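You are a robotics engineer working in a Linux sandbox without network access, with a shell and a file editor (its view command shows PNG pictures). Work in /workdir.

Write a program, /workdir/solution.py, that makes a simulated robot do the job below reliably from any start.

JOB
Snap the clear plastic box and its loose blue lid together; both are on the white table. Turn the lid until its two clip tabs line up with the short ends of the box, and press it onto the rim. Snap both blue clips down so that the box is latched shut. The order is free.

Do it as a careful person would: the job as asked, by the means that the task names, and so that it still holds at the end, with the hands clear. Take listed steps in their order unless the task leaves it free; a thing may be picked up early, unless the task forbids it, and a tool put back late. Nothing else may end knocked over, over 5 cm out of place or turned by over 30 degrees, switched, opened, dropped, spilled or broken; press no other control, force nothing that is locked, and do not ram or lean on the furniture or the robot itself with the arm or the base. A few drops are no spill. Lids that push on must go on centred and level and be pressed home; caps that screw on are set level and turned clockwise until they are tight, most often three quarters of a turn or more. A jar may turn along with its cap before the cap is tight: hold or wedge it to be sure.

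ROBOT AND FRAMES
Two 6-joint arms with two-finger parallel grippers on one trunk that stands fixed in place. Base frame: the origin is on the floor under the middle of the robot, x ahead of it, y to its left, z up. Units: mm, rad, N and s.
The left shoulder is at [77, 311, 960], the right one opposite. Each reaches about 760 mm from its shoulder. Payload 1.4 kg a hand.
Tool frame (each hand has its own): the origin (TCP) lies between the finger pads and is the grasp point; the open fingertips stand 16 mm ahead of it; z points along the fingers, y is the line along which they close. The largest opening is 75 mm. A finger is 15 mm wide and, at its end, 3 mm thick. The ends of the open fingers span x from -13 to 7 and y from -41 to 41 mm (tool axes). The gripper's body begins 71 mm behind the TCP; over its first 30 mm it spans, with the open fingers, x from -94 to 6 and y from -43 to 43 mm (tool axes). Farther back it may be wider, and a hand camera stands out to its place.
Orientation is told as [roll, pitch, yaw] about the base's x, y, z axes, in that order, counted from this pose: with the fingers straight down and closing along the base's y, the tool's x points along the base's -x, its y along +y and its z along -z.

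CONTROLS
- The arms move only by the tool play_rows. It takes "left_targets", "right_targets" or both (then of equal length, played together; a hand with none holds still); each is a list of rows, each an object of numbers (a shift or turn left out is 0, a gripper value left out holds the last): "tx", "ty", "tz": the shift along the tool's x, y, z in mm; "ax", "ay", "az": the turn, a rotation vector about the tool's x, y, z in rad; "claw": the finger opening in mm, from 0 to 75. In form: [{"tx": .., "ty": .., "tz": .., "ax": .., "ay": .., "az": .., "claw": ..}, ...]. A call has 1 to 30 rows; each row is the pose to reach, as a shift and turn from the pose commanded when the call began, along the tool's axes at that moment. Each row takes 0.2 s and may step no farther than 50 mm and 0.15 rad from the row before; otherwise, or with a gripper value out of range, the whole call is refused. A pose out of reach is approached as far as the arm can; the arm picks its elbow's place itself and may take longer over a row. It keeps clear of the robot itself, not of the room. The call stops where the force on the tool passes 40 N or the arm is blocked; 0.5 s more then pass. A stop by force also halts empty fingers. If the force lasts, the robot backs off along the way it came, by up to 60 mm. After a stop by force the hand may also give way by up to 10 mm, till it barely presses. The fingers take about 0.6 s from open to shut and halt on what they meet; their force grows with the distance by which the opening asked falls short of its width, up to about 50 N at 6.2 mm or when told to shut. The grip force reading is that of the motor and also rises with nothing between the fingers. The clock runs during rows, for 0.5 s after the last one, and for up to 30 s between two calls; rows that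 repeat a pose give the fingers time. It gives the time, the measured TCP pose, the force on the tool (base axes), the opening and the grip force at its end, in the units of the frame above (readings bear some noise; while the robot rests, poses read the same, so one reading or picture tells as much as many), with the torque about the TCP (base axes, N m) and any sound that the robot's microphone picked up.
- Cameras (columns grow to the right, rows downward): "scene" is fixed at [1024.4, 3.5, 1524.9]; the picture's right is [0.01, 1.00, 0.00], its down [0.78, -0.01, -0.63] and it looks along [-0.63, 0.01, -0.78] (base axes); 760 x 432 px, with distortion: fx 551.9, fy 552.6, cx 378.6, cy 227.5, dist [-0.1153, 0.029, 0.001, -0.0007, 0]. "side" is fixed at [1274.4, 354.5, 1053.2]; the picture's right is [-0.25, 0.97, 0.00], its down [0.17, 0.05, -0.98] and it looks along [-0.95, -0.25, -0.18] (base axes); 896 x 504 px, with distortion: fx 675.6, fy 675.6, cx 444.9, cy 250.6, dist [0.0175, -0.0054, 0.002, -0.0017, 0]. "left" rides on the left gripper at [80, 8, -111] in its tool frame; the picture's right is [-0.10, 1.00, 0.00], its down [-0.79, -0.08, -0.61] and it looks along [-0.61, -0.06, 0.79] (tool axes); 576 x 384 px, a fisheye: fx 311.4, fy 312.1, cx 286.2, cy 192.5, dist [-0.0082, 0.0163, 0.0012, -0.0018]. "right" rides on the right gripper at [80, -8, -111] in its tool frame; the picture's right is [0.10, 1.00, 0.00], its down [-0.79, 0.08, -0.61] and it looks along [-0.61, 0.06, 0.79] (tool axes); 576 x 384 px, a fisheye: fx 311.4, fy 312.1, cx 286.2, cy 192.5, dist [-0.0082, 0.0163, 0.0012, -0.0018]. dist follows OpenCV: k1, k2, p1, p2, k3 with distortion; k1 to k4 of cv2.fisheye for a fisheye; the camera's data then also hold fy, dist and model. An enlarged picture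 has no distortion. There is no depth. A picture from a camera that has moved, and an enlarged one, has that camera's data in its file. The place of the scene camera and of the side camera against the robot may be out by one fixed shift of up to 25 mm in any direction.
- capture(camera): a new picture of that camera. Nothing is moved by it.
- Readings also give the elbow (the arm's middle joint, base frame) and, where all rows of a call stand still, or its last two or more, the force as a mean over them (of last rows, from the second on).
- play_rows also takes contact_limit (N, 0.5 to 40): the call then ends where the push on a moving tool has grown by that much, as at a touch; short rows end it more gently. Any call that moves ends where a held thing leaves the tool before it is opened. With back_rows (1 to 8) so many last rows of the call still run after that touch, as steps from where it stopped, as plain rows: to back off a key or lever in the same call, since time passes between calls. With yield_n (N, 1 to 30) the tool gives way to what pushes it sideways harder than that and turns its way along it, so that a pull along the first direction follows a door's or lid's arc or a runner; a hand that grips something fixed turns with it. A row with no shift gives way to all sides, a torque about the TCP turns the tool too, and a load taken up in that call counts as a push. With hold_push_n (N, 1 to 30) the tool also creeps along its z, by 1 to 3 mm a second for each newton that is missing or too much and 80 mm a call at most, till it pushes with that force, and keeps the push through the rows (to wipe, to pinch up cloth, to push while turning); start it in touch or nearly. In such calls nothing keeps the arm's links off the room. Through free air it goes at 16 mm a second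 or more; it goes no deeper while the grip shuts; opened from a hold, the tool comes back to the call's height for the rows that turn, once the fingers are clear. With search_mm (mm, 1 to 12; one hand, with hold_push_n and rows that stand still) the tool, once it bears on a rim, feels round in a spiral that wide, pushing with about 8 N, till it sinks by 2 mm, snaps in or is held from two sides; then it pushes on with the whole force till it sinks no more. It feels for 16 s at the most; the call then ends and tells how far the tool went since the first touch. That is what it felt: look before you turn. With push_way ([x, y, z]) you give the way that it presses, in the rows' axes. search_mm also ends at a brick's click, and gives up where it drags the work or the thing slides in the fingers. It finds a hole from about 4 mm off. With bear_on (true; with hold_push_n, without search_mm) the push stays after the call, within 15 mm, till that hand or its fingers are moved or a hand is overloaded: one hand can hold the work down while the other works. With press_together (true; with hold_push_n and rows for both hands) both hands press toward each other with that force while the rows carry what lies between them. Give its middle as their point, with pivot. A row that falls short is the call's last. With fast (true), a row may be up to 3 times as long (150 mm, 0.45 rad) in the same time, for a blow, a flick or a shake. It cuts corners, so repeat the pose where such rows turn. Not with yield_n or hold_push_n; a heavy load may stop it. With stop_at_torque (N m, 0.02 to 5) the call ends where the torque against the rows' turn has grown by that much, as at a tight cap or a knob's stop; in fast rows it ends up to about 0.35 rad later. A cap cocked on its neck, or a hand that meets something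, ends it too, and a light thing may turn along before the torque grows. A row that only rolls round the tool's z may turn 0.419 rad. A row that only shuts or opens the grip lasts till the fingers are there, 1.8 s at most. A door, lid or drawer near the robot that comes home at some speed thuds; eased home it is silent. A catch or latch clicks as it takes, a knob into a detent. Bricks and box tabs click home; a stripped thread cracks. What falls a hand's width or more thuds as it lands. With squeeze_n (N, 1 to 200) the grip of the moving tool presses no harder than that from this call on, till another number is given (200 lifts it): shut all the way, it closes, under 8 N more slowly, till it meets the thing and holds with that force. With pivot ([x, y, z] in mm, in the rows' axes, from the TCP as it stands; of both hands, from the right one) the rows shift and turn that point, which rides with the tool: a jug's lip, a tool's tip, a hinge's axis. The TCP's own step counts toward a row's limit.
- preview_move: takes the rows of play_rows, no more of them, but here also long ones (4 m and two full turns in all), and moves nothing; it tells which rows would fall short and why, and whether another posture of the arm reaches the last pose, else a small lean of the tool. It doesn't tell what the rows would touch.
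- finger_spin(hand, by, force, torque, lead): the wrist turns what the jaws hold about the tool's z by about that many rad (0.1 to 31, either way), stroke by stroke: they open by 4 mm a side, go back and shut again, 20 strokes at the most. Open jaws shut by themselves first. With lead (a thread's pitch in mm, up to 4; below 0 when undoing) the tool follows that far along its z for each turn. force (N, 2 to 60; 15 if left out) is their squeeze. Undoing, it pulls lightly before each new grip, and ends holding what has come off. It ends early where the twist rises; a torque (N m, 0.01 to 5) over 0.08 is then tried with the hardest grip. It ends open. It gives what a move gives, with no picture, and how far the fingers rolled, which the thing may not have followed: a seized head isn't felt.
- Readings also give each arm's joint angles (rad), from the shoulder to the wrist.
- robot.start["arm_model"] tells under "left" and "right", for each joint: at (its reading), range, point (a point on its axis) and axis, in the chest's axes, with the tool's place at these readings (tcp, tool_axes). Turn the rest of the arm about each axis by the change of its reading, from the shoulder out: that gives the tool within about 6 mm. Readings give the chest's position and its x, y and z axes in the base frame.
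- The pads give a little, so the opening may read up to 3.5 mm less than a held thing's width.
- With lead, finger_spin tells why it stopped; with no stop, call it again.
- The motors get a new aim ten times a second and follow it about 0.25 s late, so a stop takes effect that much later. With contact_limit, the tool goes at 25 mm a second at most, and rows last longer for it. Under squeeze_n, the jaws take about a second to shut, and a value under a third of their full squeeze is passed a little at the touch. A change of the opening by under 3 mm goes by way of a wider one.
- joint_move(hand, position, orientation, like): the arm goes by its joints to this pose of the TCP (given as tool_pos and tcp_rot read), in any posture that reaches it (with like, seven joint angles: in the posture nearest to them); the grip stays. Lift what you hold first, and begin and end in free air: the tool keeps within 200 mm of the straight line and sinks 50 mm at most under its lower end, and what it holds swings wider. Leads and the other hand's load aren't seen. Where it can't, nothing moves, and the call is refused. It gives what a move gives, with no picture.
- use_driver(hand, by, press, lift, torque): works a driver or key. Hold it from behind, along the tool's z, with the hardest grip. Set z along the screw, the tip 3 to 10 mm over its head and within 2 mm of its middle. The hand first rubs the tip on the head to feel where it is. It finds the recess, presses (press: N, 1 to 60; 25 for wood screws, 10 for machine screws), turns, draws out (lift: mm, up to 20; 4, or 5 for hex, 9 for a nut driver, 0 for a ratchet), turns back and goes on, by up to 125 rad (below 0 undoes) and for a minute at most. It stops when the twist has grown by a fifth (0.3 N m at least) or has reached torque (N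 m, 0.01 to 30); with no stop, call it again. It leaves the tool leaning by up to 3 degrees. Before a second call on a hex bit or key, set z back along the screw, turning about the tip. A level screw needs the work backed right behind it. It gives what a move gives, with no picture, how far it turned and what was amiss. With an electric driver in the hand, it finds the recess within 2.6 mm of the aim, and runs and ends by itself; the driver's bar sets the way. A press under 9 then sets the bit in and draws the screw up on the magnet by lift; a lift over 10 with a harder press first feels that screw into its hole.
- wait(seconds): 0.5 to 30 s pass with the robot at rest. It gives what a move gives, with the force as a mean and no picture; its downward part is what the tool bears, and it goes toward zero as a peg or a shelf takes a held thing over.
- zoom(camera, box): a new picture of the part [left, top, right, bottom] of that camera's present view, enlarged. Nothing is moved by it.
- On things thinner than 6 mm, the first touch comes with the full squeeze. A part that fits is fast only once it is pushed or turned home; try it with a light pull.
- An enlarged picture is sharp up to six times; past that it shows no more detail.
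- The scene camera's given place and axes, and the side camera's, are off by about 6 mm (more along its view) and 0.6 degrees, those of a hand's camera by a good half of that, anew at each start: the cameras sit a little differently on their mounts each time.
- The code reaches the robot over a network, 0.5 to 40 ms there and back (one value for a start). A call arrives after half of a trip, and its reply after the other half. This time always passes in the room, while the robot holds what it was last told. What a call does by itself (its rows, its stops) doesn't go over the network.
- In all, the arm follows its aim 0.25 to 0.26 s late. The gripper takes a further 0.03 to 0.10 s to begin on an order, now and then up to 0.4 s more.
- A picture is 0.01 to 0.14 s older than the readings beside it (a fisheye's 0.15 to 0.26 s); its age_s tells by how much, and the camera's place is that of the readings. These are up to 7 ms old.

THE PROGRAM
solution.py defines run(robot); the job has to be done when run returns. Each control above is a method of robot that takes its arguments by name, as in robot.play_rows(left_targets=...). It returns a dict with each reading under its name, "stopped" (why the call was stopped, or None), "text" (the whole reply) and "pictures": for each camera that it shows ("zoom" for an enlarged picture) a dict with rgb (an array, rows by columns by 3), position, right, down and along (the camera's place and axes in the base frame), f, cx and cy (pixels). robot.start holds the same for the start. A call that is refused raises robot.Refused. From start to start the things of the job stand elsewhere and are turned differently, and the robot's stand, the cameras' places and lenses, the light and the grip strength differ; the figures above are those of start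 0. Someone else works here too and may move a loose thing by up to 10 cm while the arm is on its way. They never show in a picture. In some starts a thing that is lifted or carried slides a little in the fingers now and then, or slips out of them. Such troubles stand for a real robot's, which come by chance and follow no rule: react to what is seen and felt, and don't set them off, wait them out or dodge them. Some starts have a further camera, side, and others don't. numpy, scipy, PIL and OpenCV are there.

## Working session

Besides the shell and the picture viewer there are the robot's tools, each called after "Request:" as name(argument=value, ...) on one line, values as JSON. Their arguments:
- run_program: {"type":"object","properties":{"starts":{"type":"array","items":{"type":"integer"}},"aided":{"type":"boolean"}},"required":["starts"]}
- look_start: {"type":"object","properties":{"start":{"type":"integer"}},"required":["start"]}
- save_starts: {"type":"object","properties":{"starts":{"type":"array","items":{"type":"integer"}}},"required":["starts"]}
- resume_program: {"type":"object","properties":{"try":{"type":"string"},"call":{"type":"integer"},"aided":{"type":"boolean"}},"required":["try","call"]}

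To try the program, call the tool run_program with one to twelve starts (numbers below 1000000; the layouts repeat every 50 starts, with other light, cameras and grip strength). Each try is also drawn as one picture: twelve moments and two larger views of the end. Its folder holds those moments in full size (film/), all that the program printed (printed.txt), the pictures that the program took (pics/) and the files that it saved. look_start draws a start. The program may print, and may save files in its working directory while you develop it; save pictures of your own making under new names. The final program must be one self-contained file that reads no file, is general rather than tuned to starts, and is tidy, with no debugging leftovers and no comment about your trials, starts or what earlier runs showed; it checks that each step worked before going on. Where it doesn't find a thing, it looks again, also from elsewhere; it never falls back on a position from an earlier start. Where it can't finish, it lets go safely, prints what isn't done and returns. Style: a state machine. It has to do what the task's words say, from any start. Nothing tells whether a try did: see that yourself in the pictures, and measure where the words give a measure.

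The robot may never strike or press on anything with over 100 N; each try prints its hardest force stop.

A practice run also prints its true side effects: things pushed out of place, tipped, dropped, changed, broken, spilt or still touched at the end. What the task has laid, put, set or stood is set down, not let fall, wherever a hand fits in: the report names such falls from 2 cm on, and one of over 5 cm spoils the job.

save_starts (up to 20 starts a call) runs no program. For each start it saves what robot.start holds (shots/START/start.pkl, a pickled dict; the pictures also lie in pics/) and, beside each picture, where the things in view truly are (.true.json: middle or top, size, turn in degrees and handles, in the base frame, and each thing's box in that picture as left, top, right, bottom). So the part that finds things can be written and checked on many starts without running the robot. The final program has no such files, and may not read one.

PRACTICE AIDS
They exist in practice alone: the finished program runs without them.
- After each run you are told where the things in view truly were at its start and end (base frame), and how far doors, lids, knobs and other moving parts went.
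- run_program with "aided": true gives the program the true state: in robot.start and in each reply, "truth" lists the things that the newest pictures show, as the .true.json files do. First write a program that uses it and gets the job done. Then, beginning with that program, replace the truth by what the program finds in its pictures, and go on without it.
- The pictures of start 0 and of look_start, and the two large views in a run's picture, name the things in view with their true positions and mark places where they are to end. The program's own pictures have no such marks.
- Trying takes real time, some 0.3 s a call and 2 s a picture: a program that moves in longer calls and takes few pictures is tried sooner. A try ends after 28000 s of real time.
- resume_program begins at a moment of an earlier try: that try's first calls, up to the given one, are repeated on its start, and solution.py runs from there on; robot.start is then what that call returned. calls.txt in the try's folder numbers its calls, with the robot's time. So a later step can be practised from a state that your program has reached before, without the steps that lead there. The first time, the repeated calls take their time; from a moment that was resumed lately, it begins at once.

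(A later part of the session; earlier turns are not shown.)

```bash
cd /workdir; ls; wc -l src/*; cat dev/mk.sh; cat dev/hooks.py
```

```text
dev
pics
runs
shots
solution.py
src
src_v0
start0
   67 src/a_geometry.py
  327 src/b_vision.py
  219 src/c_arms.py
  226 src/d_world.py
  120 src/e_plan.py
  302 src/f_job.py
 1261 total
#!/bin/bash
# mk.sh dev [extra.py] -> solution.py with logging hooks ; mk.sh final -> clean solution.py
cd /workdir
if [ "$1" = final ]; then cat src/[a-f]_*.py > solution.py; else cat src/[a-f]_*.py dev/hooks.py $2 > solution.py; fi

# ======== dev hooks
import pickle,time as _time
np.set_printoptions(precision=1,suppress=True,linewidth=200)
def log(*a):
    with open('log.txt','a') as f: print(*a,file=f)
TRUTH={}; NOW=[0,0]
class Spy:
    def __init__(s,r): s.r=r; s.start=r.start; s.Refused=r.Refused
    def __getattr__(s,n):
        f=getattr(s.r,n)
        def g(**k):
            r=f(**k); NOW[1]+=1
            if 'time' in r: NOW[0]=r['time']
            if n in('zoom','capture'):
                for t in r.get('truth',[]): TRUTH[t['name']]=t
            ex=[l for l in r['text'].split('\n') if not l.startswith(('left_','right_','time','chest')) and 'joints allow' not in l]
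            if ex and n not in('zoom','capture'): log('   TEXT',NOW,ex)
            return r
        return g
def desc(p): return f'{p.p} y{p.yaw/DEG:.1f} t{p.tilt/DEG:.1f}'
def truth_line():
    return ' | '.join(f"{t['name'][:6]} {t['centre'][:2]} y{t['yaw']} t{t['tilt']} {t['foot_top_z']}" if 'yaw' in t else f"{t['name'][:1]} {t['now']}" for t in sorted(TRUTH.values(),key=lambda t:t['name']) if 'lid' in t['name'])
_look,_sight,_absorb=Eyes.look,Eyes.sight,World.absorb
NOTE=[]
def sight(s,name,view,radius=0.):
    g=_sight(s,name,view,radius); NOTE.append(f"{name[0]}{'*' if radius else ''}:{view.camera[:2]} {g.support:.2f}/{g.purity:.2f}"); return g
def absorb(s,name,view,g):
    ok=_absorb(s,name,view,g); NOTE.append(f"[{s.misfit:.0f}{'' if ok else '!'}]"); return ok
def look(s,*names):
    NOTE.clear(); TRUTH.clear(); t=_time.process_time(); seen=_look(s,*names)
    log(f'  look {NOW} {sorted(seen)} {_time.process_time()-t:.1f}s',' '.join(NOTE))
    log('     est',' | '.join(n+' '+desc(s.world.pose(n)) for n in('lid','box') if n in s.world.anchors))
    if TRUTH: log('     TRUE',truth_line())
    return seen
Eyes.look,Eyes.sight,World.absorb=look,sight,absorb
def traced(cls,name,after=None):
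    f=getattr(cls,name)
    def g(s,*a,**k):
        if after is None: log(name.upper(),NOW)
        r=f(s,*a,**k)
        if after: after(s,r,*a,**k)
        return r
    g.__name__=name; setattr(cls,name,g)
for n in list(Job.LIMITS)+['finish','give_up']: traced(Job,n)
traced(Hands,'grip',lambda s,r,arm,o,**k: log(f'  grip {arm.name} {o} -> {arm.opening} tip {arm.true_pose()@(UP*15)} F {arm.force}'))
traced(Eyes,'shut_clips',lambda s,r: log('  clips',r))
_plan=plan_grip
def plan_grip(arms,name,poses,other):
    t=_time.process_time(); r=_plan(arms,name,poses,other)
    log('  plan',name,r and (r[0].name,'tip',r[1]@(UP*15),'z',(poses[0]@r[1]).R[:,2]*10,'x',(poses[0]@r[1]).R[:,0]*10),f'lift {poses[1].p[2]-750:.0f} {_time.process_time()-t:.1f}s'); return r
def run(robot):
    job=Job(Spy(robot))
    try: job.run()
    finally:
        for a in job.hands.arms: log('errors',a.name,a.errors[:6]/DEG,a.errors[6:12],a.errors[12:]/DEG)
        print(dict(job.visits))
```

```bash
cd /workdir; cat src/a_geometry.py src/b_vision.py
```

```text
import collections
import itertools
import re

import cv2
import numpy as np
from scipy.ndimage import gaussian_filter1d, maximum_filter1d
from scipy.spatial.transform import Rotation

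TABLE_Z = 750.0
UP = np.array([0.0, 0.0, 1.0])
DEG = np.pi / 180


# ---------------------------------------------------------------- geometry

def rot(vector):
    return cv2.Rodrigues(np.array(vector, float))[0]


def rotvec(matrix):
    return Rotation.from_matrix(matrix).as_rotvec()


def unit(vector):
    return vector / np.linalg.norm(vector)


class Pose:
    """A rigid frame: its axes (the columns of R) and its origin p."""

    def __init__(self, R=None, p=(0, 0, 0)):
        self.R = np.eye(3) if R is None else np.array(R, float)
        self.p = np.array(p, float)

    @staticmethod
    def flat(x, y, yaw, z=TABLE_Z):
        return Pose(rot(UP * yaw), (x, y, z))

    def __matmul__(self, other):
        if isinstance(other, Pose):
            return Pose(self.R @ other.R, self.R @ other.p + self.p)
        return np.asarray(other, float) @ self.R.T + self.p

    def inv(self):
        return Pose(self.R.T, -self.R.T @ self.p)

    def moved(self, shift=(0, 0, 0), turn=(0, 0, 0)):
        """Shifted, and turned about its own origin, along the outer axes."""
        return Pose(rot(turn) @ self.R, self.p + shift)

    def step_to(self, other):
        """The shift and the turn, as six numbers, with which moved() gives other."""
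        return np.r_[other.p - self.p, rotvec(other.R @ self.R.T)]

    def half_turned(self):
        return Pose(self.R * [-1, -1, 1], self.p)

    @property
    def yaw(self):
        return np.arctan2(self.R[1, 0], self.R[0, 0])

    @property
    def tilt(self):
        return np.arccos(np.clip(self.R[2, 2], -1, 1))


# ---------------------------------------------------------------- shapes
# Both things have x along their length, z up and the origin under their middle.

def ring(half_x, half_y, radius, z):
    """The corners of a rounded rectangle, counter-clockwise."""
    angle = (np.linspace(0, 90, 6) + 90 * np.arange(4)[:, None]) * DEG
    sign = np.array([[1, 1], [-1, 1], [-1, -1], [1, -1]])
    x = sign[:, :1] * (half_x - radius) + radius * np.cos(angle)
    y = sign[:, 1:] * (half_y - radius) + radius * np.sin(angle)
    return np.c_[x.ravel(), y.ravel(), np.full(x.size, z)]


class Shape:
    """Convex parts that make up an outline, and two rings for the coarse search."""

    def __init__(self, parts, upper, lower, blue):
        self.parts, self.upper, self.lower, self.blue = parts, upper, lower, blue
        self.points = np.vstack(parts)


HINGE_X, HINGE_Z = 79.8, 17.0
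CLIP_OPEN = 98.6 * DEG
CLIP_HALF_WIDTH = 22.0
CLIP_PLATES = (((0, 8.7), (-1, 0.8)), ((6.5, 8.7), (-22.2, 0.8)),
               ((0, 13.8), (-25.3, -22.2)), ((0, 2.5), (-22.2, -15.7)))


def clip_point(end, angle, out, up, y=0.0):
    """A point of the clip at that end (+1 or -1), given from its hinge as when shut."""
    c, s = np.cos(angle), np.sin(angle)
    return np.array([end * (HINGE_X + out * c - up * s), y, HINGE_Z + out * s + up * c])


def clip_parts(end, angle):
    return [np.array([clip_point(end, angle, out, up, y) for out in outs for up in ups
                      for y in (-CLIP_HALF_WIDTH, CLIP_HALF_WIDTH)])
            for outs, ups in CLIP_PLATES]


def lid_shape(angles=(CLIP_OPEN, CLIP_OPEN)):
    upper, lower = ring(84.75, 48.7, 29.35, 14.8), ring(84.85, 48.8, 29.45, 0)
    body = np.vstack([lower, upper, ring(83.1, 47.05, 27.7, 16.5), ring(80.8, 44.7, 25.4, 16.95)])
    clips = clip_parts(1, angles[0]) + clip_parts(-1, angles[1])
    return Shape([body] + clips, upper, lower, blue=True)


def box_shape():
    upper, lower = ring(81.35, 45.25, 25.95, 59.15), ring(70.35, 34.4, 21.2, 0)
    flange = np.vstack([ring(81.35, 45.25, 25.95, 54.95), upper, ring(78.5, 42.4, 23.1, 61.25)])
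    walls = np.vstack([ring(77.1, 41.3, 23.2, 54.95), ring(72.5, 36.45, 21.85, 3.25), lower])
    return Shape([flange, walls], upper, lower, blue=False)


LID, BOX = lid_shape(), box_shape()


# ---------------------------------------------------------------- pictures

def sample(image, pixels):
    pixels = pixels.astype(np.float32)
    return cv2.remap(image, pixels[..., 0], pixels[..., 1], cv2.INTER_LINEAR,
                     borderMode=cv2.BORDER_REPLICATE)


class View:
    """A picture with its camera. Colours are scaled so that the table is white."""

    def __init__(self, camera, picture):
        self.camera, self.data = camera, picture
        self.f = picture["f"]
        self.height, self.width = picture["rgb"].shape[:2]
        axes = np.array([picture["right"], picture["down"], picture["along"]], float).T
        self.pose = self.given = Pose(Rotation.from_matrix(axes).as_matrix(), picture["position"])
        rgb = picture["rgb"].astype(np.float32) + 4
        some = rgb[::4, ::4].reshape(-1, 3)
        light = some[some[:, 0] >= np.percentile(some[:, 0], 75)]
        self.rgb = rgb / np.median(light, axis=0)

    def project(self, points):
        local = (points - self.pose.p) @ self.pose.R
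        x, y, z = local[..., 0], local[..., 1], local[..., 2]
        model, k = self.data.get("model"), self.data.get("dist")
        if model == "fisheye":
            r = np.hypot(x, y) + 1e-9
            t = np.arctan2(r, z)
            t2 = np.minimum(t * t, 2.5)
            scale = t * (1 + t2 * (k[0] + t2 * (k[1] + t2 * (k[2] + t2 * k[3])))) / r
            x, y = x * scale, y * scale
        else:
            x, y = x / np.maximum(z, 1), y / np.maximum(z, 1)
            if model is not None:
                r2 = np.minimum(x * x + y * y, 2)
                scale = 1 + r2 * (k[0] + r2 * (k[1] + r2 * k[4]))
                x, y = (x * scale + 2 * k[2] * x * y + k[3] * (r2 + 2 * x * x),
                        y * scale + 2 * k[3] * x * y + k[2] * (r2 + 2 * y * y))
        return np.stack([self.data["cx"] + self.f * x,
                         self.data["cy"] + self.data.get("fy", self.f) * y], -1)

    def shows(self, pixels, margin=3):
        return ((pixels > margin) & (pixels < np.array([self.width, self.height]) - 1 - margin)).all(-1)

    def px_per_mm(self, point):
        return self.f / np.linalg.norm(point - self.pose.p)


def blueness(rgb):
    return np.log(rgb[..., 2] / rgb[..., 0])


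def silhouette(view, pose, parts):
    mask = np.zeros((view.height, view.width), np.uint8)
    for part in parts:
        pixels = np.clip(view.project(pose @ part), -5000, 5000)
        cv2.fillConvexPoly(mask, cv2.convexHull(np.round(pixels).astype(np.int32)), 1)
    return mask


# ---------------------------------------------------------------- outline fit

def outline(shape, pose, view):
    """Points of the shape that lie on its outline, with their outward normals in the picture."""
    pixels = view.project(pose @ shape.points)
    rays = (pose @ shape.points - view.pose.p) @ rot_towards(pose.p - view.pose.p)
    flat = 1000 * rays[:, :2] / np.maximum(rays[:, 2:], 1)
    spacing = max(3.0, 1.5 * view.px_per_mm(pose.p))
    hulls, first = [], 0
    for part in shape.parts:
        own = flat[first:first + len(part)].astype(np.float32)
        hulls.append(first + cv2.convexHull(own, returnPoints=False)[:, 0])
        first += len(part)
    a, b = np.concatenate(hulls), np.concatenate([np.roll(h, -1) for h in hulls])
    owner = np.repeat(np.arange(len(hulls)), [len(h) for h in hulls])
    count = np.minimum(np.linalg.norm(pixels[a] - pixels[b], axis=1) / spacing + 0.5, 200).astype(int)
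    share = np.concatenate([(np.arange(n) + 0.5) / max(n, 1) for n in count])[:, None]
    a, b, owner = (np.repeat(v, count) for v in (a, b, owner))
    along = shape.points[b] - shape.points[a]
    points = shape.points[a] + share * along
    rays = (pose @ points - view.pose.p) @ rot_towards(pose.p - view.pose.p)
    clearance = 700 / np.linalg.norm(pose.p - view.pose.p)
    beside = 1000 * rays[:, :2] / np.maximum(rays[:, 2:], 1) + clearance * outward(flat[b] - flat[a])
    at = view.project(pose @ points)
    keep = view.shows(at)
    for index, hull in enumerate(hulls):
        sides = outward(flat[np.roll(hull, -1)] - flat[hull])
        covered = (beside @ sides.T - (flat[hull] * sides).sum(1)).max(1) < 0
        keep &= ~covered | (owner == index)
    normals = outward(view.project(pose @ (points + 0.01 * along)) - at)
    return points[keep], normals[keep]


def rot_towards(direction):
    z = direction / np.linalg.norm(direction)
    x = np.cross([0.6, 0.0, 0.8], z)
    x /= np.linalg.norm(x)
    return np.c_[x, np.cross(z, x), z]


def outward(along):
    return along[:, ::-1] * [1, -1] / (np.linalg.norm(along, axis=1, keepdims=True) + 1e-12)


def edge_offsets(view, blue, pixels, normals, reach, px_per_mm):
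    """How far along each normal the thing's edge lies (px), and where one was found."""
    beyond = 0 if blue else int(16 * px_per_mm)
    offsets = np.arange(-int(2 * reach) - 7, int(2 * reach) + 8 + beyond) / 2
    line = pixels[:, None] + offsets[None, :, None] * normals[:, None]
    sideways = (normals[:, ::-1] * [-1, 1])[:, None]
    profile = np.mean([sample(view.rgb, line + s * sideways) for s in (-2, -1, 0, 1, 2)], axis=0)
    inner, outer = np.roll(profile, 5, axis=1), np.roll(profile, -5, axis=1)
    rise = 2 * gaussian_filter1d(profile[..., 0], 1.6, axis=1, order=1)
    if blue:
        plausible = (blueness(inner) > 0.33) & (blueness(inner) - blueness(outer) > 0.25)
        strength = np.minimum(rise / 0.05, 1) * (plausible & (outer[..., 0] > 0.3))
    else:
        strength = np.clip(rise / profile[..., 0] / 0.02, 0, 1)
        strength *= (inner[..., 0] > 0.62 * outer[..., 0]) & (outer[..., 0] > 0.4)
        ahead = maximum_filter1d(strength, beyond + 1, axis=1, origin=-((beyond + 1) // 2))
        strength = strength * (1 - 0.5 * np.roll(ahead, -6, axis=1))
    peak = (rise >= np.roll(rise, 1, axis=1)) & (rise > np.roll(rise, -1, axis=1))
    score = strength * peak * np.exp(-0.5 * (offsets / reach) ** 2) * (np.abs(offsets) <= reach)
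    best, rows = np.clip(score.argmax(1), 1, len(offsets) - 2), np.arange(len(pixels))
    before, top, after = rise[rows, best - 1], rise[rows, best], rise[rows, best + 1]
    fine = np.clip(0.25 * (before - after) / np.minimum(before - 2 * top + after, -1e-9), -0.5, 0.5)
    return offsets[best] + fine, score[rows, best] > 0.15


def hidden(view, blue, pixels, normals):
    """Which outline points lie behind a hand, or behind the lid if they are the box's."""
    beside = sample(view.rgb, pixels[:, None] + np.array([-3.0, 3.0])[:, None] * normals[:, None])
    dark, bluish = beside[..., 0] < 0.4, blueness(beside) > 0.3
    return (dark & ~bluish if blue else dark | bluish).any(1)


class Sighting:
    """A fitted pose with its covariance (shift, turn).

    The support is the share of the whole outline that lies on an edge in the picture,
    the purity that of the part which is in sight."""

    def __init__(self, pose, covariance=None, support=0.0, purity=0.0):
        self.pose, self.covariance, self.support, self.purity = pose, covariance, support, purity


WEAK_PRIOR = np.diag(1 / np.array([50, 50, 50, 0.3, 0.3, 0.3]) ** 2)


def fit(shape, view, guess, spread, reach_mm=(7, 5, 4, 3, 2, 1.5, 1, 1)):
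    """Pulls the shape's outline onto the picture's edges, from a guess with that covariance."""
    pose, prior = guess, np.linalg.inv(spread)
    nudges = np.diag([0.1] * 3 + [0.001] * 3)
    for reach in reach_mm:
        points, normals = outline(shape, pose, view)
        if len(points) < 20:
            return Sighting(guess)
        scale = view.px_per_mm(pose.p)
        reach = max(2.0, reach * scale)
        pixels = view.project(pose @ points)
        offsets, found = edge_offsets(view, shape.blue, pixels, normals, reach, scale)
        slope = np.array([((view.project(pose.moved(n[:3], n[3:]) @ points) - pixels) * normals).sum(1)
                          / n.sum() for n in nudges]).T
        step, pull = np.zeros(6), prior @ pose.step_to(guess)
        for width in reach * np.array([1, 0.7, 0.5, 0.35, 0.25, 0.25]):
            weight = found / (1 + ((offsets - slope @ step) / width) ** 2) ** 2 / (2 * width) ** 2
            information = slope.T @ (weight[:, None] * slope)
            step = np.linalg.solve(information + prior, slope.T @ (weight * offsets) + pull)
        pose = pose.moved(step[:3], step[3:])
    misses = offsets - slope @ step
    agrees = found & (np.abs(misses) < max(0.8, 0.4 * scale))
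    in_sight = agrees | ~hidden(view, shape.blue, pixels, normals)
    covariance = np.linalg.inv(information + WEAK_PRIOR)
    step = covariance @ slope.T @ (weight * misses)
    return Sighting(pose.moved(step[:3], step[3:]), covariance,
                    agrees.sum() / outline_count(shape, pose, view), agrees.sum() / max(in_sight.sum(), 1))


def outline_count(shape, pose, view):
    """The number of outline points that the thing would have if it were wholly in the picture."""
    hull = cv2.convexHull(view.project(pose @ shape.points).astype(np.float32))
    return max(60.0, cv2.arcLength(hull, True) / max(3.0, 1.5 * view.px_per_mm(pose.p)))


# ---------------------------------------------------------------- coarse search

CELL = 2.5
DIRECTIONS = 24


def edge_maps(view, blue, plane, steps, z):
    """For each direction, how much each cell of a plane looks like an edge facing that way."""
    grid = np.stack(np.broadcast_arrays(steps[:, None], steps[None, :], z), -1)
    pixels = view.project(plane @ grid)
    blur = max(0.5, 0.8 * view.px_per_mm(plane.p))
    rgb = sample(cv2.GaussianBlur(view.rgb, (0, 0), blur), pixels)
    if blue:
        level, full = -np.clip(blueness(rgb), 0.25, 0.6), 0.06
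    else:
        level, full = np.log(rgb[..., 0]) - 0.5 * np.log(rgb[..., 2]), 0.008
    gx, gy = np.gradient(level)
    size = np.hypot(gx, gy) + 1e-9
    weight = np.minimum(size / full, 1) * view.shows(pixels)
    if not blue:
        weight *= (size < 12 * full) * (cv2.erode(rgb[..., 0], np.ones((3, 3))) > 0.35)
    angles = np.arange(DIRECTIONS) * 2 * np.pi / DIRECTIONS
    to_camera = plane.inv() @ view.pose.p - grid
    maps, facing = [], []
    for c, s in zip(np.cos(angles), np.sin(angles)):
        agreement = np.maximum((gx * c + gy * s) / size, 0) ** 6
        maps.append(cv2.dilate((weight * agreement).astype(np.float32), np.ones((3, 3))))
        facing.append(to_camera[..., 0] * c + to_camera[..., 1] * s > (0 if blue else 0.17) * to_camera[..., 2])
    return np.array(maps), np.array(facing)


def ring_samples(points):
    """Points spread along a ring, the direction in which each faces, and the length it stands for."""
    a, b = points[:, :2], np.roll(points[:, :2], -1, axis=0)
    count = np.tile([1, 1, 1, 1, 1, 7, 1, 1, 1, 1, 1, 3], 2)
    share = np.concatenate([(np.arange(n) + 0.5) / n for n in count])[:, None]
    length = np.repeat(np.linalg.norm(b - a, axis=1) / count, count)
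    a, b = np.repeat(a, count, axis=0), np.repeat(b, count, axis=0)
    normal = outward(b - a)
    return a + share * (b - a), np.arctan2(normal[:, 1], normal[:, 0]), length / length.sum()


def search(shape, view, plane, radius, yaw_range, count):
    """The poses in a plane, near its origin and its yaw, whose outlines match best."""
    pad, half = int(100 / CELL), int(radius / CELL)
    steps, size = np.arange(-half - pad, half + pad + 1) * CELL, 2 * half + 1
    yaws = np.arange(-12, 12) * 7.5 * DEG
    yaws = yaws[np.abs(yaws) <= yaw_range]
    scores = np.zeros((len(yaws), size, size), np.float32)
    for points, near_side in ((shape.upper, False), (shape.lower, True)):
        maps, facing = edge_maps(view, shape.blue, plane, steps, points[0, 2])
        maps *= facing == near_side
        spots, faces, lengths = ring_samples(points)
        for score, yaw in zip(scores, yaws):
            cells = np.round(spots @ rot(UP * yaw)[:2, :2].T / CELL).astype(int) + pad
            bins = np.round((faces + yaw) / (2 * np.pi) * DIRECTIONS).astype(int) % DIRECTIONS
            for (i, j), k, length in zip(cells, bins, lengths):
                score += np.float32(length) * maps[k, i:i + size, j:j + size]
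    best = []
    for _ in range(count):
        k, i, j = np.unravel_index(scores.argmax(), scores.shape)
        best.append((scores[k, i, j], plane @ Pose.flat(steps[pad + i], steps[pad + j], yaws[k], 0)))
        scores[max(k - 1, 0):k + 2, max(i - 2, 0):i + 3, max(j - 2, 0):j + 3] = 0
    return best


LEAST_SPREAD = np.diag(np.array([3, 3, 2, 1 * DEG, 1 * DEG, 3 * DEG]) ** 2)


def find(shape, view, expected, spread, radius=0.0):
    """The best sighting round a pose with that covariance, or, turned any way, within the radius."""
    sigma = np.sqrt(np.diag(spread))
    yaw_range = np.pi if radius else 3 * sigma[5] + 4 * DEG
    radius = max(radius, min(2 * sigma[:2].max(), 80) + 10)
    weights = np.array([0, 0, 1 / 25, 1 / (3 * DEG), 1 / (3 * DEG), 0])
    values, vectors = np.linalg.eigh(spread * np.outer(weights, weights))
    doubt = spread @ (weights * vectors[:, -1]) / values[-1]
    most = int(min(2.2 * np.sqrt(values[-1]), 4))
    planes = [expected.moved(k * doubt[:3], k * doubt[3:]) for k in range(-most, most + 1)]
    candidates = sorted((c for plane in planes for c in search(shape, view, plane, radius, yaw_range, 4)),
                        key=lambda c: -c[0])[:4 if radius > 25 else 1]
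    sightings = [fit(shape, view, pose, spread + LEAST_SPREAD) for _, pose in candidates]
    sightings.append(fit(shape, view, expected, spread + LEAST_SPREAD / 4, (3, 2, 1.5, 1, 1)))
    return max(sightings, key=lambda sighting: sighting.support)
```

```bash
cd /workdir; cat src/c_arms.py src/d_world.py
```

```text
# ---------------------------------------------------------------- arms

FINGERS_DOWN = np.diag([-1.0, 1.0, -1.0])
FRICTION_LAG = np.array([0.003, 0.012, 0.009, 0.005, 0.006, 0.006])
JOINT_MARGIN = np.array([0.05, 0.05, 0.35, 0.05, 0.05, 0.05])
STIFFNESS = np.array([80e3, 80e3, 80e3, 10e3, 10e3, 10e3])
JOINT_LEVERS = np.array([700, 700, 550, 300, 300, 300])
ROWS_PER_CALL = 30
FINGERTIP = 15.0


def tool_pose(point, yaw, lean=0.0, roll=0.0):
    """The tool with its fingertips on the point: at a yaw, rolled about its x, leant about its y."""
    R = rot(UP * yaw) @ FINGERS_DOWN @ rot([roll, 0, 0]) @ rot([0, lean, 0])
    return Pose(R, np.asarray(point, float) - FINGERTIP * R[:, 2])


class Arm:
    """One arm: its kinematics, its readings and the estimated errors of these."""

    def __init__(self, name, start):
        self.name = name
        model = start["arm_model"][name]
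        chest = Pose(np.array(start["chest axes"]).T, start["chest position"])
        self.used = [i for i, axis in enumerate(model["axis"]) if any(axis)]
        self.at = np.array(model["at"])[self.used]
        self.limits = np.array(model["range"])[self.used].T + np.array([JOINT_MARGIN, -JOINT_MARGIN])
        self.points = chest @ np.array(model["point"])[self.used]
        self.axes = np.array(model["axis"])[self.used] @ chest.R.T
        self.axes /= np.linalg.norm(self.axes, axis=1, keepdims=True)
        tool = chest @ Pose(np.array(model["tool_axes"]).T, model["tcp"])
        self.tool = Pose(Rotation.from_matrix(tool.R).as_matrix(), tool.p)
        self.ahead = self.at * [0, 1, 1, 1, 1, 0]
        self.errors = np.zeros(15)
        self.read(start)
        self.aim = self.command = self.q

    def read(self, reply):
        turn = Rotation.from_euler("xyz", reply[self.name + "_tcp_rot"]).as_matrix()
        self.reading = Pose(turn @ FINGERS_DOWN, reply[self.name + "_tool_pos"])
        seed = np.array(reply[self.name + "_joint angles"])[self.used]
        self.q = self.inverse(self.reading, seed, limited=False)[0]
        self.opening = reply[self.name + "_gripper_width"]
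        self.force = np.array(reply[self.name + "_force"])

    def chain(self, q):
        R, p, axes, points = np.eye(3), np.zeros(3), [], []
        for axis, point, angle in zip(self.axes, self.points, q - self.at):
            axes.append(R @ axis)
            points.append(R @ point + p)
            R = R @ rot(axis * angle)
            p = points[-1] - R @ point
        return Pose(R, p) @ self.tool, np.array(axes), np.array(points)

    def forward(self, q):
        return self.chain(q)[0]

    def inverse(self, goal, q, limited=True, offset=0.0):
        """Joint readings that bring the tool nearest to the goal, and the miss in mm."""
        weights = np.array([1, 1, 1, 200, 200, 200])
        low, high = self.limits if limited else (-np.inf, np.inf)
        best, miss, damping = q, np.inf, 16.0
        for _ in range(30):
            pose, axes, points = self.chain(q + offset)
            trial = pose.step_to(goal) * weights
            gain = miss - np.linalg.norm(trial)
            if gain > 0:
                best, error, miss, damping = q, trial, np.linalg.norm(trial), max(damping / 4, 4)
                jacobian = np.vstack([np.cross(axes, pose.p - points).T, 200 * axes.T])
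                wish = jacobian.T @ error
                jacobian *= ~((q <= low) & (wish < 0) | (q >= high) & (wish > 0))
            else:
                damping *= 16
            if miss < 0.03 or abs(gain) < 0.002 * miss < np.inf:
                break
            step = jacobian.T @ np.linalg.solve(jacobian @ jacobian.T + damping * np.eye(6), error)
            q = np.clip(best + step * min(1, 0.5 / max(np.abs(step).max(), 1e-9)), low, high)
        return best, miss

    def shift(self, errors):
        """The error of the tool's place that doesn't depend on the posture."""
        return errors[6:9] + self.forward(self.ahead).p - self.forward(self.ahead + errors[:6]).p

    def true_pose(self, q=None, errors=None):
        q = self.q if q is None else q
        errors = self.errors if errors is None else errors
        return self.forward(q + errors[:6]).moved(self.shift(errors))

    def solve(self, goal, seed=None):
        """Joint readings at which the tool truly has the goal's pose, and the miss in mm."""
        seed = self.q if seed is None else seed
        return self.inverse(goal.moved(-self.shift(self.errors)), seed, offset=self.errors[:6])

    def slack(self, q):
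        """How far the joints are from their limits."""
        return min((q - self.limits[0]).min(), (self.limits[1] - q).min())

    def reachable(self, pose):
        """The pose, drawn toward the shoulder until the arm can take it."""
        inward = (self.points[0] - pose.p) * [1, 1, 0]
        for share in np.linspace(0, 0.4, 14):
            q, miss = self.solve(pose.moved(share * inward))
            if miss < 1:
                break
        return q

    def line(self, goal, count, start=None):
        """Joint readings along a straight line of the tool, from the start or from its last aim."""
        path = [self.aim if start is None else start]
        origin = self.true_pose(path[0])
        step = origin.step_to(goal)
        for share in np.arange(1, count + 1) / count:
            path.append(self.solve(origin.moved(share * step[:3], share * step[3:]), path[-1])[0])
        return path[1:]

    def deflection(self, q, force):
        """By how much the soft joints must be led for the fingertips to push with that force."""
        pose, axes, points = self.chain(q)
        return np.cross(axes, pose @ (UP * FINGERTIP) - points) @ force / STIFFNESS

    def correction(self, q):
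        """The command that takes the joints from where they have stuck to q."""
        error, lag = q - self.q, self.command - self.q
        onward = np.where(lag * error > 0, self.command + error, q + 0.7 * FRICTION_LAG * np.sign(error))
        return np.where(np.abs(error) < 0.12 * FRICTION_LAG, q + 0.5 * lag, onward)

    def rows(self, commands, opening):
        origin = self.forward(self.command).inv()
        rows = []
        for q in commands:
            step = origin @ self.forward(q)
            row = dict(zip(("tx", "ty", "tz", "ax", "ay", "az"), map(float, np.r_[step.p, rotvec(step.R)])))
            rows.append(row if opening is None else {**row, "claw": float(opening)})
        return rows


class Blocked(Exception):
    """A move was stopped or fell short."""


class Hands:
    """Moves the two arms and keeps their readings and the sounds that were heard."""

    def __init__(self, robot):
        self.robot = robot
        self.left, self.right = self.arms = Arm("left", robot.start), Arm("right", robot.start)
        self.sounds = []

    def take(self, reply):
        for arm in self.arms:
            arm.read(reply)
        self.sounds += re.findall(r"\w+", str(reply.get("heard") or ""))
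        return reply

    def pause(self):
        self.take(self.robot.wait(seconds=0.5))

    def swing(self, arm, q):
        """A move by the joints, after which the arm's commanded pose is known exactly."""
        pose = arm.forward(q)
        angles = Rotation.from_matrix(pose.R @ FINGERS_DOWN).as_euler("xyz")
        self.take(self.robot.joint_move(hand=arm.name, position=pose.p.tolist(), orientation=angles.tolist()))
        arm.aim = arm.command = q

    def play(self, commands, opening=None, step=40.0, **options):
        """Plays each arm's list of joint commands, in rows of at most that many mm."""
        arms = list(commands)
        corners = np.array([[arm.command] + list(commands[arm]) for arm in arms]).swapaxes(0, 1)
        rows = []
        for before, after in zip(corners, corners[1:]):
            count = 1 + int(max(np.abs(b - a) @ JOINT_LEVERS for a, b in zip(before, after)) / step)
            rows += [before + (after - before) * (k + 1) / count for k in range(count)]
        for first in range(0, len(rows), ROWS_PER_CALL):
            part = np.array(rows[first:first + ROWS_PER_CALL]).swapaxes(0, 1)
            targets = {arm.name + "_targets": arm.rows(own, opening) for arm, own in zip(arms, part)}
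            reply = self.take(self.robot.play_rows(**targets, **options))
            for arm, own in zip(arms, part):
                arm.command = own[-1]
            if reply["stopped"] or "out of reach" in reply["text"]:
                for arm in arms:
                    arm.aim = arm.command = arm.q
                raise Blocked(reply["stopped"] or "a pose was out of reach")

    def follow(self, paths, opening=None, step=40.0, forces=None):
        """Follows each arm's joint path, leading the joints by their friction and by a force to push with."""
        commands = {}
        for arm, path in paths.items():
            motion = np.diff([arm.aim] + list(path), axis=0)
            lead = 0.8 * FRICTION_LAG * np.tanh(motion / (0.02 * np.abs(motion).max(1, keepdims=True) + 1e-4))
            if forces:
                lead += np.outer(np.arange(1, len(path) + 1) / len(path), arm.deflection(path[-1], forces[arm]))
            commands[arm] = np.clip(path + lead, *(arm.limits + [-0.8 * JOINT_MARGIN, 0.8 * JOINT_MARGIN]))
            arm.aim = path[-1]
        self.play(commands, opening, step)

    def glide(self, goals, opening=None, step=20.0, forces=None):
        """Takes each arm's tool to its goal in a straight line."""
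        ways = [arm.true_pose(arm.aim).step_to(goal) for arm, goal in goals.items()]
        count = 1 + int(max(np.linalg.norm(way * [1, 1, 1, 200, 200, 200]) for way in ways) / step)
        self.follow({arm: arm.line(goal, count) for arm, goal in goals.items()}, opening, forces=forces)

    def settle(self, arm, goal, tries=4, tolerance=(1.0, 1.5)):
        """Works the tool onto the goal, against the joints' friction."""
        arm.aim = arm.solve(goal)[0]
        for _ in range(tries):
            miss = arm.true_pose().p - goal.p
            if np.linalg.norm(miss[:2]) < tolerance[0] and abs(miss[2]) < tolerance[1]:
                break
            self.play({arm: [arm.correction(arm.aim)] * 2})

    def relax(self, arm):
        """Takes the push off the tool."""
        arm.aim = arm.q
        self.play({arm: [arm.q] * 2}, step=15.0)

    def grip(self, arm, opening, **options):
        self.play({arm: [arm.command] * 2}, opening, **options)


# ---------------------------------------------------------------- what is where

ARM_SIGMA = np.r_[np.array([1, 1.5, 1.5, 6, 3, 3]) * DEG, [10] * 3, [3] * 3, [0.4 * DEG] * 3]
ARM_DRIFT = np.r_[np.array([0.05, 0.1, 0.1, 0.3, 0.3, 0.2]) * DEG, [0.7] * 3, [0] * 6]
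CAMERA_SIGMA = np.r_[[16] * 3, [0.6 * DEG] * 3]
ON_TABLE = np.array([100, 100, 0.3, 0.15 * DEG, 0.15 * DEG, 1.0])
ANYHOW = np.array([100, 100, 50, 0.5, 0.5, 1.0])
GATE = 35.0


class World:
    """A Kalman filter over the errors of the arms and the cameras and the poses of the two things.

    Each sighting of a thing thus also calibrates the camera, and the arm that carries it."""

    BLOCKS = {"left": slice(0, 15), "right": slice(15, 30), "scene": slice(30, 36), "side": slice(36, 42),
              "lid": slice(42, 48), "box": slice(48, 54)}

    def __init__(self, arms):
        self.arms = {arm.name: arm for arm in arms}
        self.postures = {arm.name: arm.q for arm in arms}
        self.sigma = np.r_[ARM_SIGMA, ARM_SIGMA, CAMERA_SIGMA, CAMERA_SIGMA, ON_TABLE, ON_TABLE]
        self.state, self.covariance = np.zeros(54), np.diag(self.sigma ** 2)
        self.anchors, self.holders = {}, {}

    def place(self, name, pose, sigma, holder=None):
        """Begins the thing's estimate anew; a held thing rides with its holder's tool."""
        block = self.BLOCKS[name]
        self.anchors[name] = holder.true_pose().inv() @ pose if holder else pose
        self.holders[name] = holder
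        self.state[block] = self.covariance[block] = self.covariance[:, block] = 0
        self.loosen(name, sigma)

    def memory(self):
        return self.state.copy(), self.covariance.copy(), dict(self.anchors), dict(self.holders)

    def recall(self, memory):
        self.state, self.covariance, self.anchors, self.holders = memory

    def loosen(self, name, sigma):
        block = self.BLOCKS[name]
        self.covariance[block, block] += np.diag(np.square(sigma))

    def drift(self):
        """An arm's errors change as it moves."""
        for name, arm in self.arms.items():
            self.loosen(name, ARM_DRIFT * np.sqrt(np.linalg.norm(arm.q - self.postures[name]) + 0.02))
            self.postures[name] = arm.q

    def pose(self, name, state=None):
        state = self.state if state is None else state
        own, holder = state[self.BLOCKS[name]], self.holders[name]
        pose = self.anchors[name].moved(own[:3], own[3:])
        return holder.true_pose(errors=state[self.BLOCKS[holder.name]]) @ pose if holder else pose

    def camera(self, view, state=None):
        own = (self.state if state is None else state)[self.BLOCKS[view.camera]]
        arm = self.arms.get(view.camera)
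        if arm is None:
            return view.given.moved(own[:3], own[3:])
        return arm.true_pose(errors=own) @ (arm.reading.inv() @ view.given).moved(own[9:12], own[12:])

    def expect(self, name, view, state=None):
        """Where the thing should be seen, and how that depends on the state."""
        def seen(x):
            return view.pose @ self.camera(view, x).inv() @ self.pose(name, x)

        state = self.state if state is None else state
        pose, slope = seen(state), np.zeros((6, len(state)))
        holder = self.holders[name]
        for part in {name, view.camera, holder.name if holder else name}:
            for i in range(len(state))[self.BLOCKS[part]]:
                nudge = 1e-3 * self.sigma[i]
                slope[:, i] = pose.step_to(seen(state + nudge * np.eye(len(state))[i])) / nudge
        return pose, slope

    def absorb(self, name, view, sighting):
        """Takes the sighting in, unless it contradicts what is known."""
        ray = sighting.pose.p - view.pose.p
        noise = sighting.covariance + np.diag([0.3] * 3 + [0.25 * DEG] * 3) ** 2
        noise[:3, :3] += 0.004 ** 2 * np.outer(ray, ray)
        state = self.state
        for _ in range(3):
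            pose, slope = self.expect(name, view, state)
            measured = min(sighting.pose, sighting.pose.half_turned(), key=lambda p: -p.R[:, 0] @ pose.R[:, 0])
            surprise = pose.step_to(measured) + slope @ (state - self.state)
            weight = np.linalg.inv(slope @ self.covariance @ slope.T + noise)
            gain = self.covariance @ slope.T @ weight
            state = self.state + gain @ surprise
        self.misfit = surprise @ weight @ surprise
        if self.misfit > GATE:
            return False
        self.state = state
        self.covariance -= gain @ slope @ self.covariance
        self.covariance = (self.covariance + self.covariance.T) / 2
        for arm in self.arms.values():
            arm.errors = state[self.BLOCKS[arm.name]].copy()
        return True


SEAT_HEIGHT = 50.5
RIM_HEIGHT = 61.0
NUDGED = np.array([5, 5, 0, 0, 0, 3 * DEG])
SHIFTED = np.array([4, 4, 4, 3 * DEG, 3 * DEG, 3 * DEG])
TABLE_MIDDLE = Pose.flat(520, 100, 0)


def level(pose, height=0.0):
    return Pose.flat(*pose.p[:2], pose.yaw, TABLE_Z + height)


class Eyes:
    """Looks for the things with every camera that has them in its field."""

    def __init__(self, robot, hands, world):
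        self.robot, self.hands, self.world = robot, hands, world
        pictures = robot.start["pictures"]
        self.cameras = [View(name, pictures[name]) for name in ("scene", "side", "right", "left") if name in pictures]
        self.mounts = {view.camera: world.arms[view.camera].reading.inv() @ view.given
                       for view in self.cameras if view.camera in world.arms}
        self.shapes = {"lid": LID, "box": BOX}
        self.views = []

    def whole(self, camera):
        view = View(camera, self.robot.capture(camera=camera)["pictures"][camera])
        view.pose = self.world.camera(view)
        return view

    def framed(self, field, points):
        """A picture of the points, enlarged where that helps; None if they are out of the camera's field."""
        if field.camera in self.mounts:
            field.given = self.world.arms[field.camera].reading @ self.mounts[field.camera]
        field.pose = self.world.camera(field)
        pixels, size = field.project(points), np.array([field.width, field.height])
        if field.shows(pixels).mean() < 0.2:
            return None
        low, high = np.clip(pixels.min(0), 0, size), np.clip(pixels.max(0), 0, size)
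        share = ((high - low + 70 * field.px_per_mm(points.mean(0))) / size).max()
        if share > 0.65:
            return self.whole(field.camera)
        corner = np.clip((low + high - share * size) / 2, 0, size - share * size)
        box = [int(v) for v in np.r_[corner, corner + share * size]]
        view = View(field.camera, self.robot.zoom(camera=field.camera, box=box)["pictures"]["zoom"])
        view.pose = self.world.camera(view)
        return view

    def look(self, *names):
        """Renews what is known of the things; gives the names of those that were seen."""
        self.hands.pause()
        self.world.drift()
        known = [name for name in names if name in self.world.anchors]
        self.views, seen = [], set()
        if known:
            points = np.vstack([self.world.pose(name) @ self.shapes[name].points for name in known])
            self.views = [view for view in (self.framed(field, points) for field in self.cameras) if view]
            seen = {name for name in known if self.confirm(name, self.views)}
        lost = [name for name in names if name not in seen and not self.world.holders.get(name)]
        if lost:
            self.views = [self.whole(field.camera) for field in self.cameras]
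            seen |= {name for name in lost if self.seek(name, self.views)}
        return seen

    def sight(self, name, view, radius=0.0):
        view.pose = self.world.camera(view)
        expected, slope = self.world.expect(name, view)
        return find(self.shapes[name], view, expected, slope @ self.world.covariance @ slope.T, radius)

    def confirm(self, name, views, seen=False):
        """Looks for the thing close to where it should be."""
        for view in views:
            sighting = self.sight(name, view)
            if sighting.support < 0.22 or sighting.purity < 0.7:
                continue
            if self.world.absorb(name, view, sighting):
                seen = True
            elif sighting.support > 0.45 and sighting.purity > 0.8:
                if seen:
                    self.world.loosen(view.camera, self.world.sigma[World.BLOCKS[view.camera]] / 4)
                else:
                    self.world.loosen(name, NUDGED if self.on_table(name) else SHIFTED)
                seen |= self.world.absorb(name, view, sighting)
        return seen

    def on_table(self, name):
        return not self.world.holders[name] and abs(self.world.pose(name).p[2] - TABLE_Z) < 2

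    def resting_places(self, name):
        """Where the thing may have come to lie: a pose, its standard deviations and a radius to search."""
        yield TABLE_MIDDLE, ON_TABLE * [0, 0, 1, 1, 1, 0], 330
        if name == "lid" and "box" in self.world.anchors:
            yield level(self.world.pose("box"), RIM_HEIGHT - 4), SHIFTED, 110

    def seek(self, name, views):
        """Looks for the thing wherever it may lie."""
        before = self.world.memory()
        for pose, sigma, radius in self.resting_places(name):
            for view in views:
                self.world.place(name, pose, sigma)
                sighting = self.sight(name, view, radius)
                if sighting.support > 0.4 and sighting.purity > 0.7:
                    start = Pose(rot(UP * (sighting.pose.yaw - pose.yaw)) @ pose.R, np.r_[sighting.pose.p[:2], pose.p[2]])
                    self.world.place(name, start, sigma + ON_TABLE * [1, 1, 0, 0, 0, 1])
                    if self.world.absorb(name, view, sighting):
                        return self.confirm(name, [other for other in views if other is not view], seen=True)
        self.world.recall(before)
        return False

    def shut_clips(self):
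        """For each end of the lid, whether the last pictures show its clip down; None if none shows it."""
        lid, answers = self.world.pose("lid"), []
        for end in (1, -1):
            up = clear = False
            for view in self.views:
                view.pose = self.world.camera(view)
                margin = 2 * int(1.5 * view.px_per_mm(lid.p)) + 3
                shut = cv2.dilate(silhouette(view, lid, lid_shape((0, 0)).parts), np.ones((margin, margin)))
                for angle in (25 * DEG, 60 * DEG, CLIP_OPEN):
                    colours = view.rgb[silhouette(view, lid, clip_parts(end, angle)) > shut]
                    if len(colours) > 100 * view.px_per_mm(lid.p) ** 2:
                        blue = blueness(colours) > 0.4
                        up |= blue.mean() > 0.6
                        clear |= angle == CLIP_OPEN and (~blue & (colours[:, 0] > 0.45)).mean() > 0.7
            answers.append(False if up else True if clear else None)
        return answers
```

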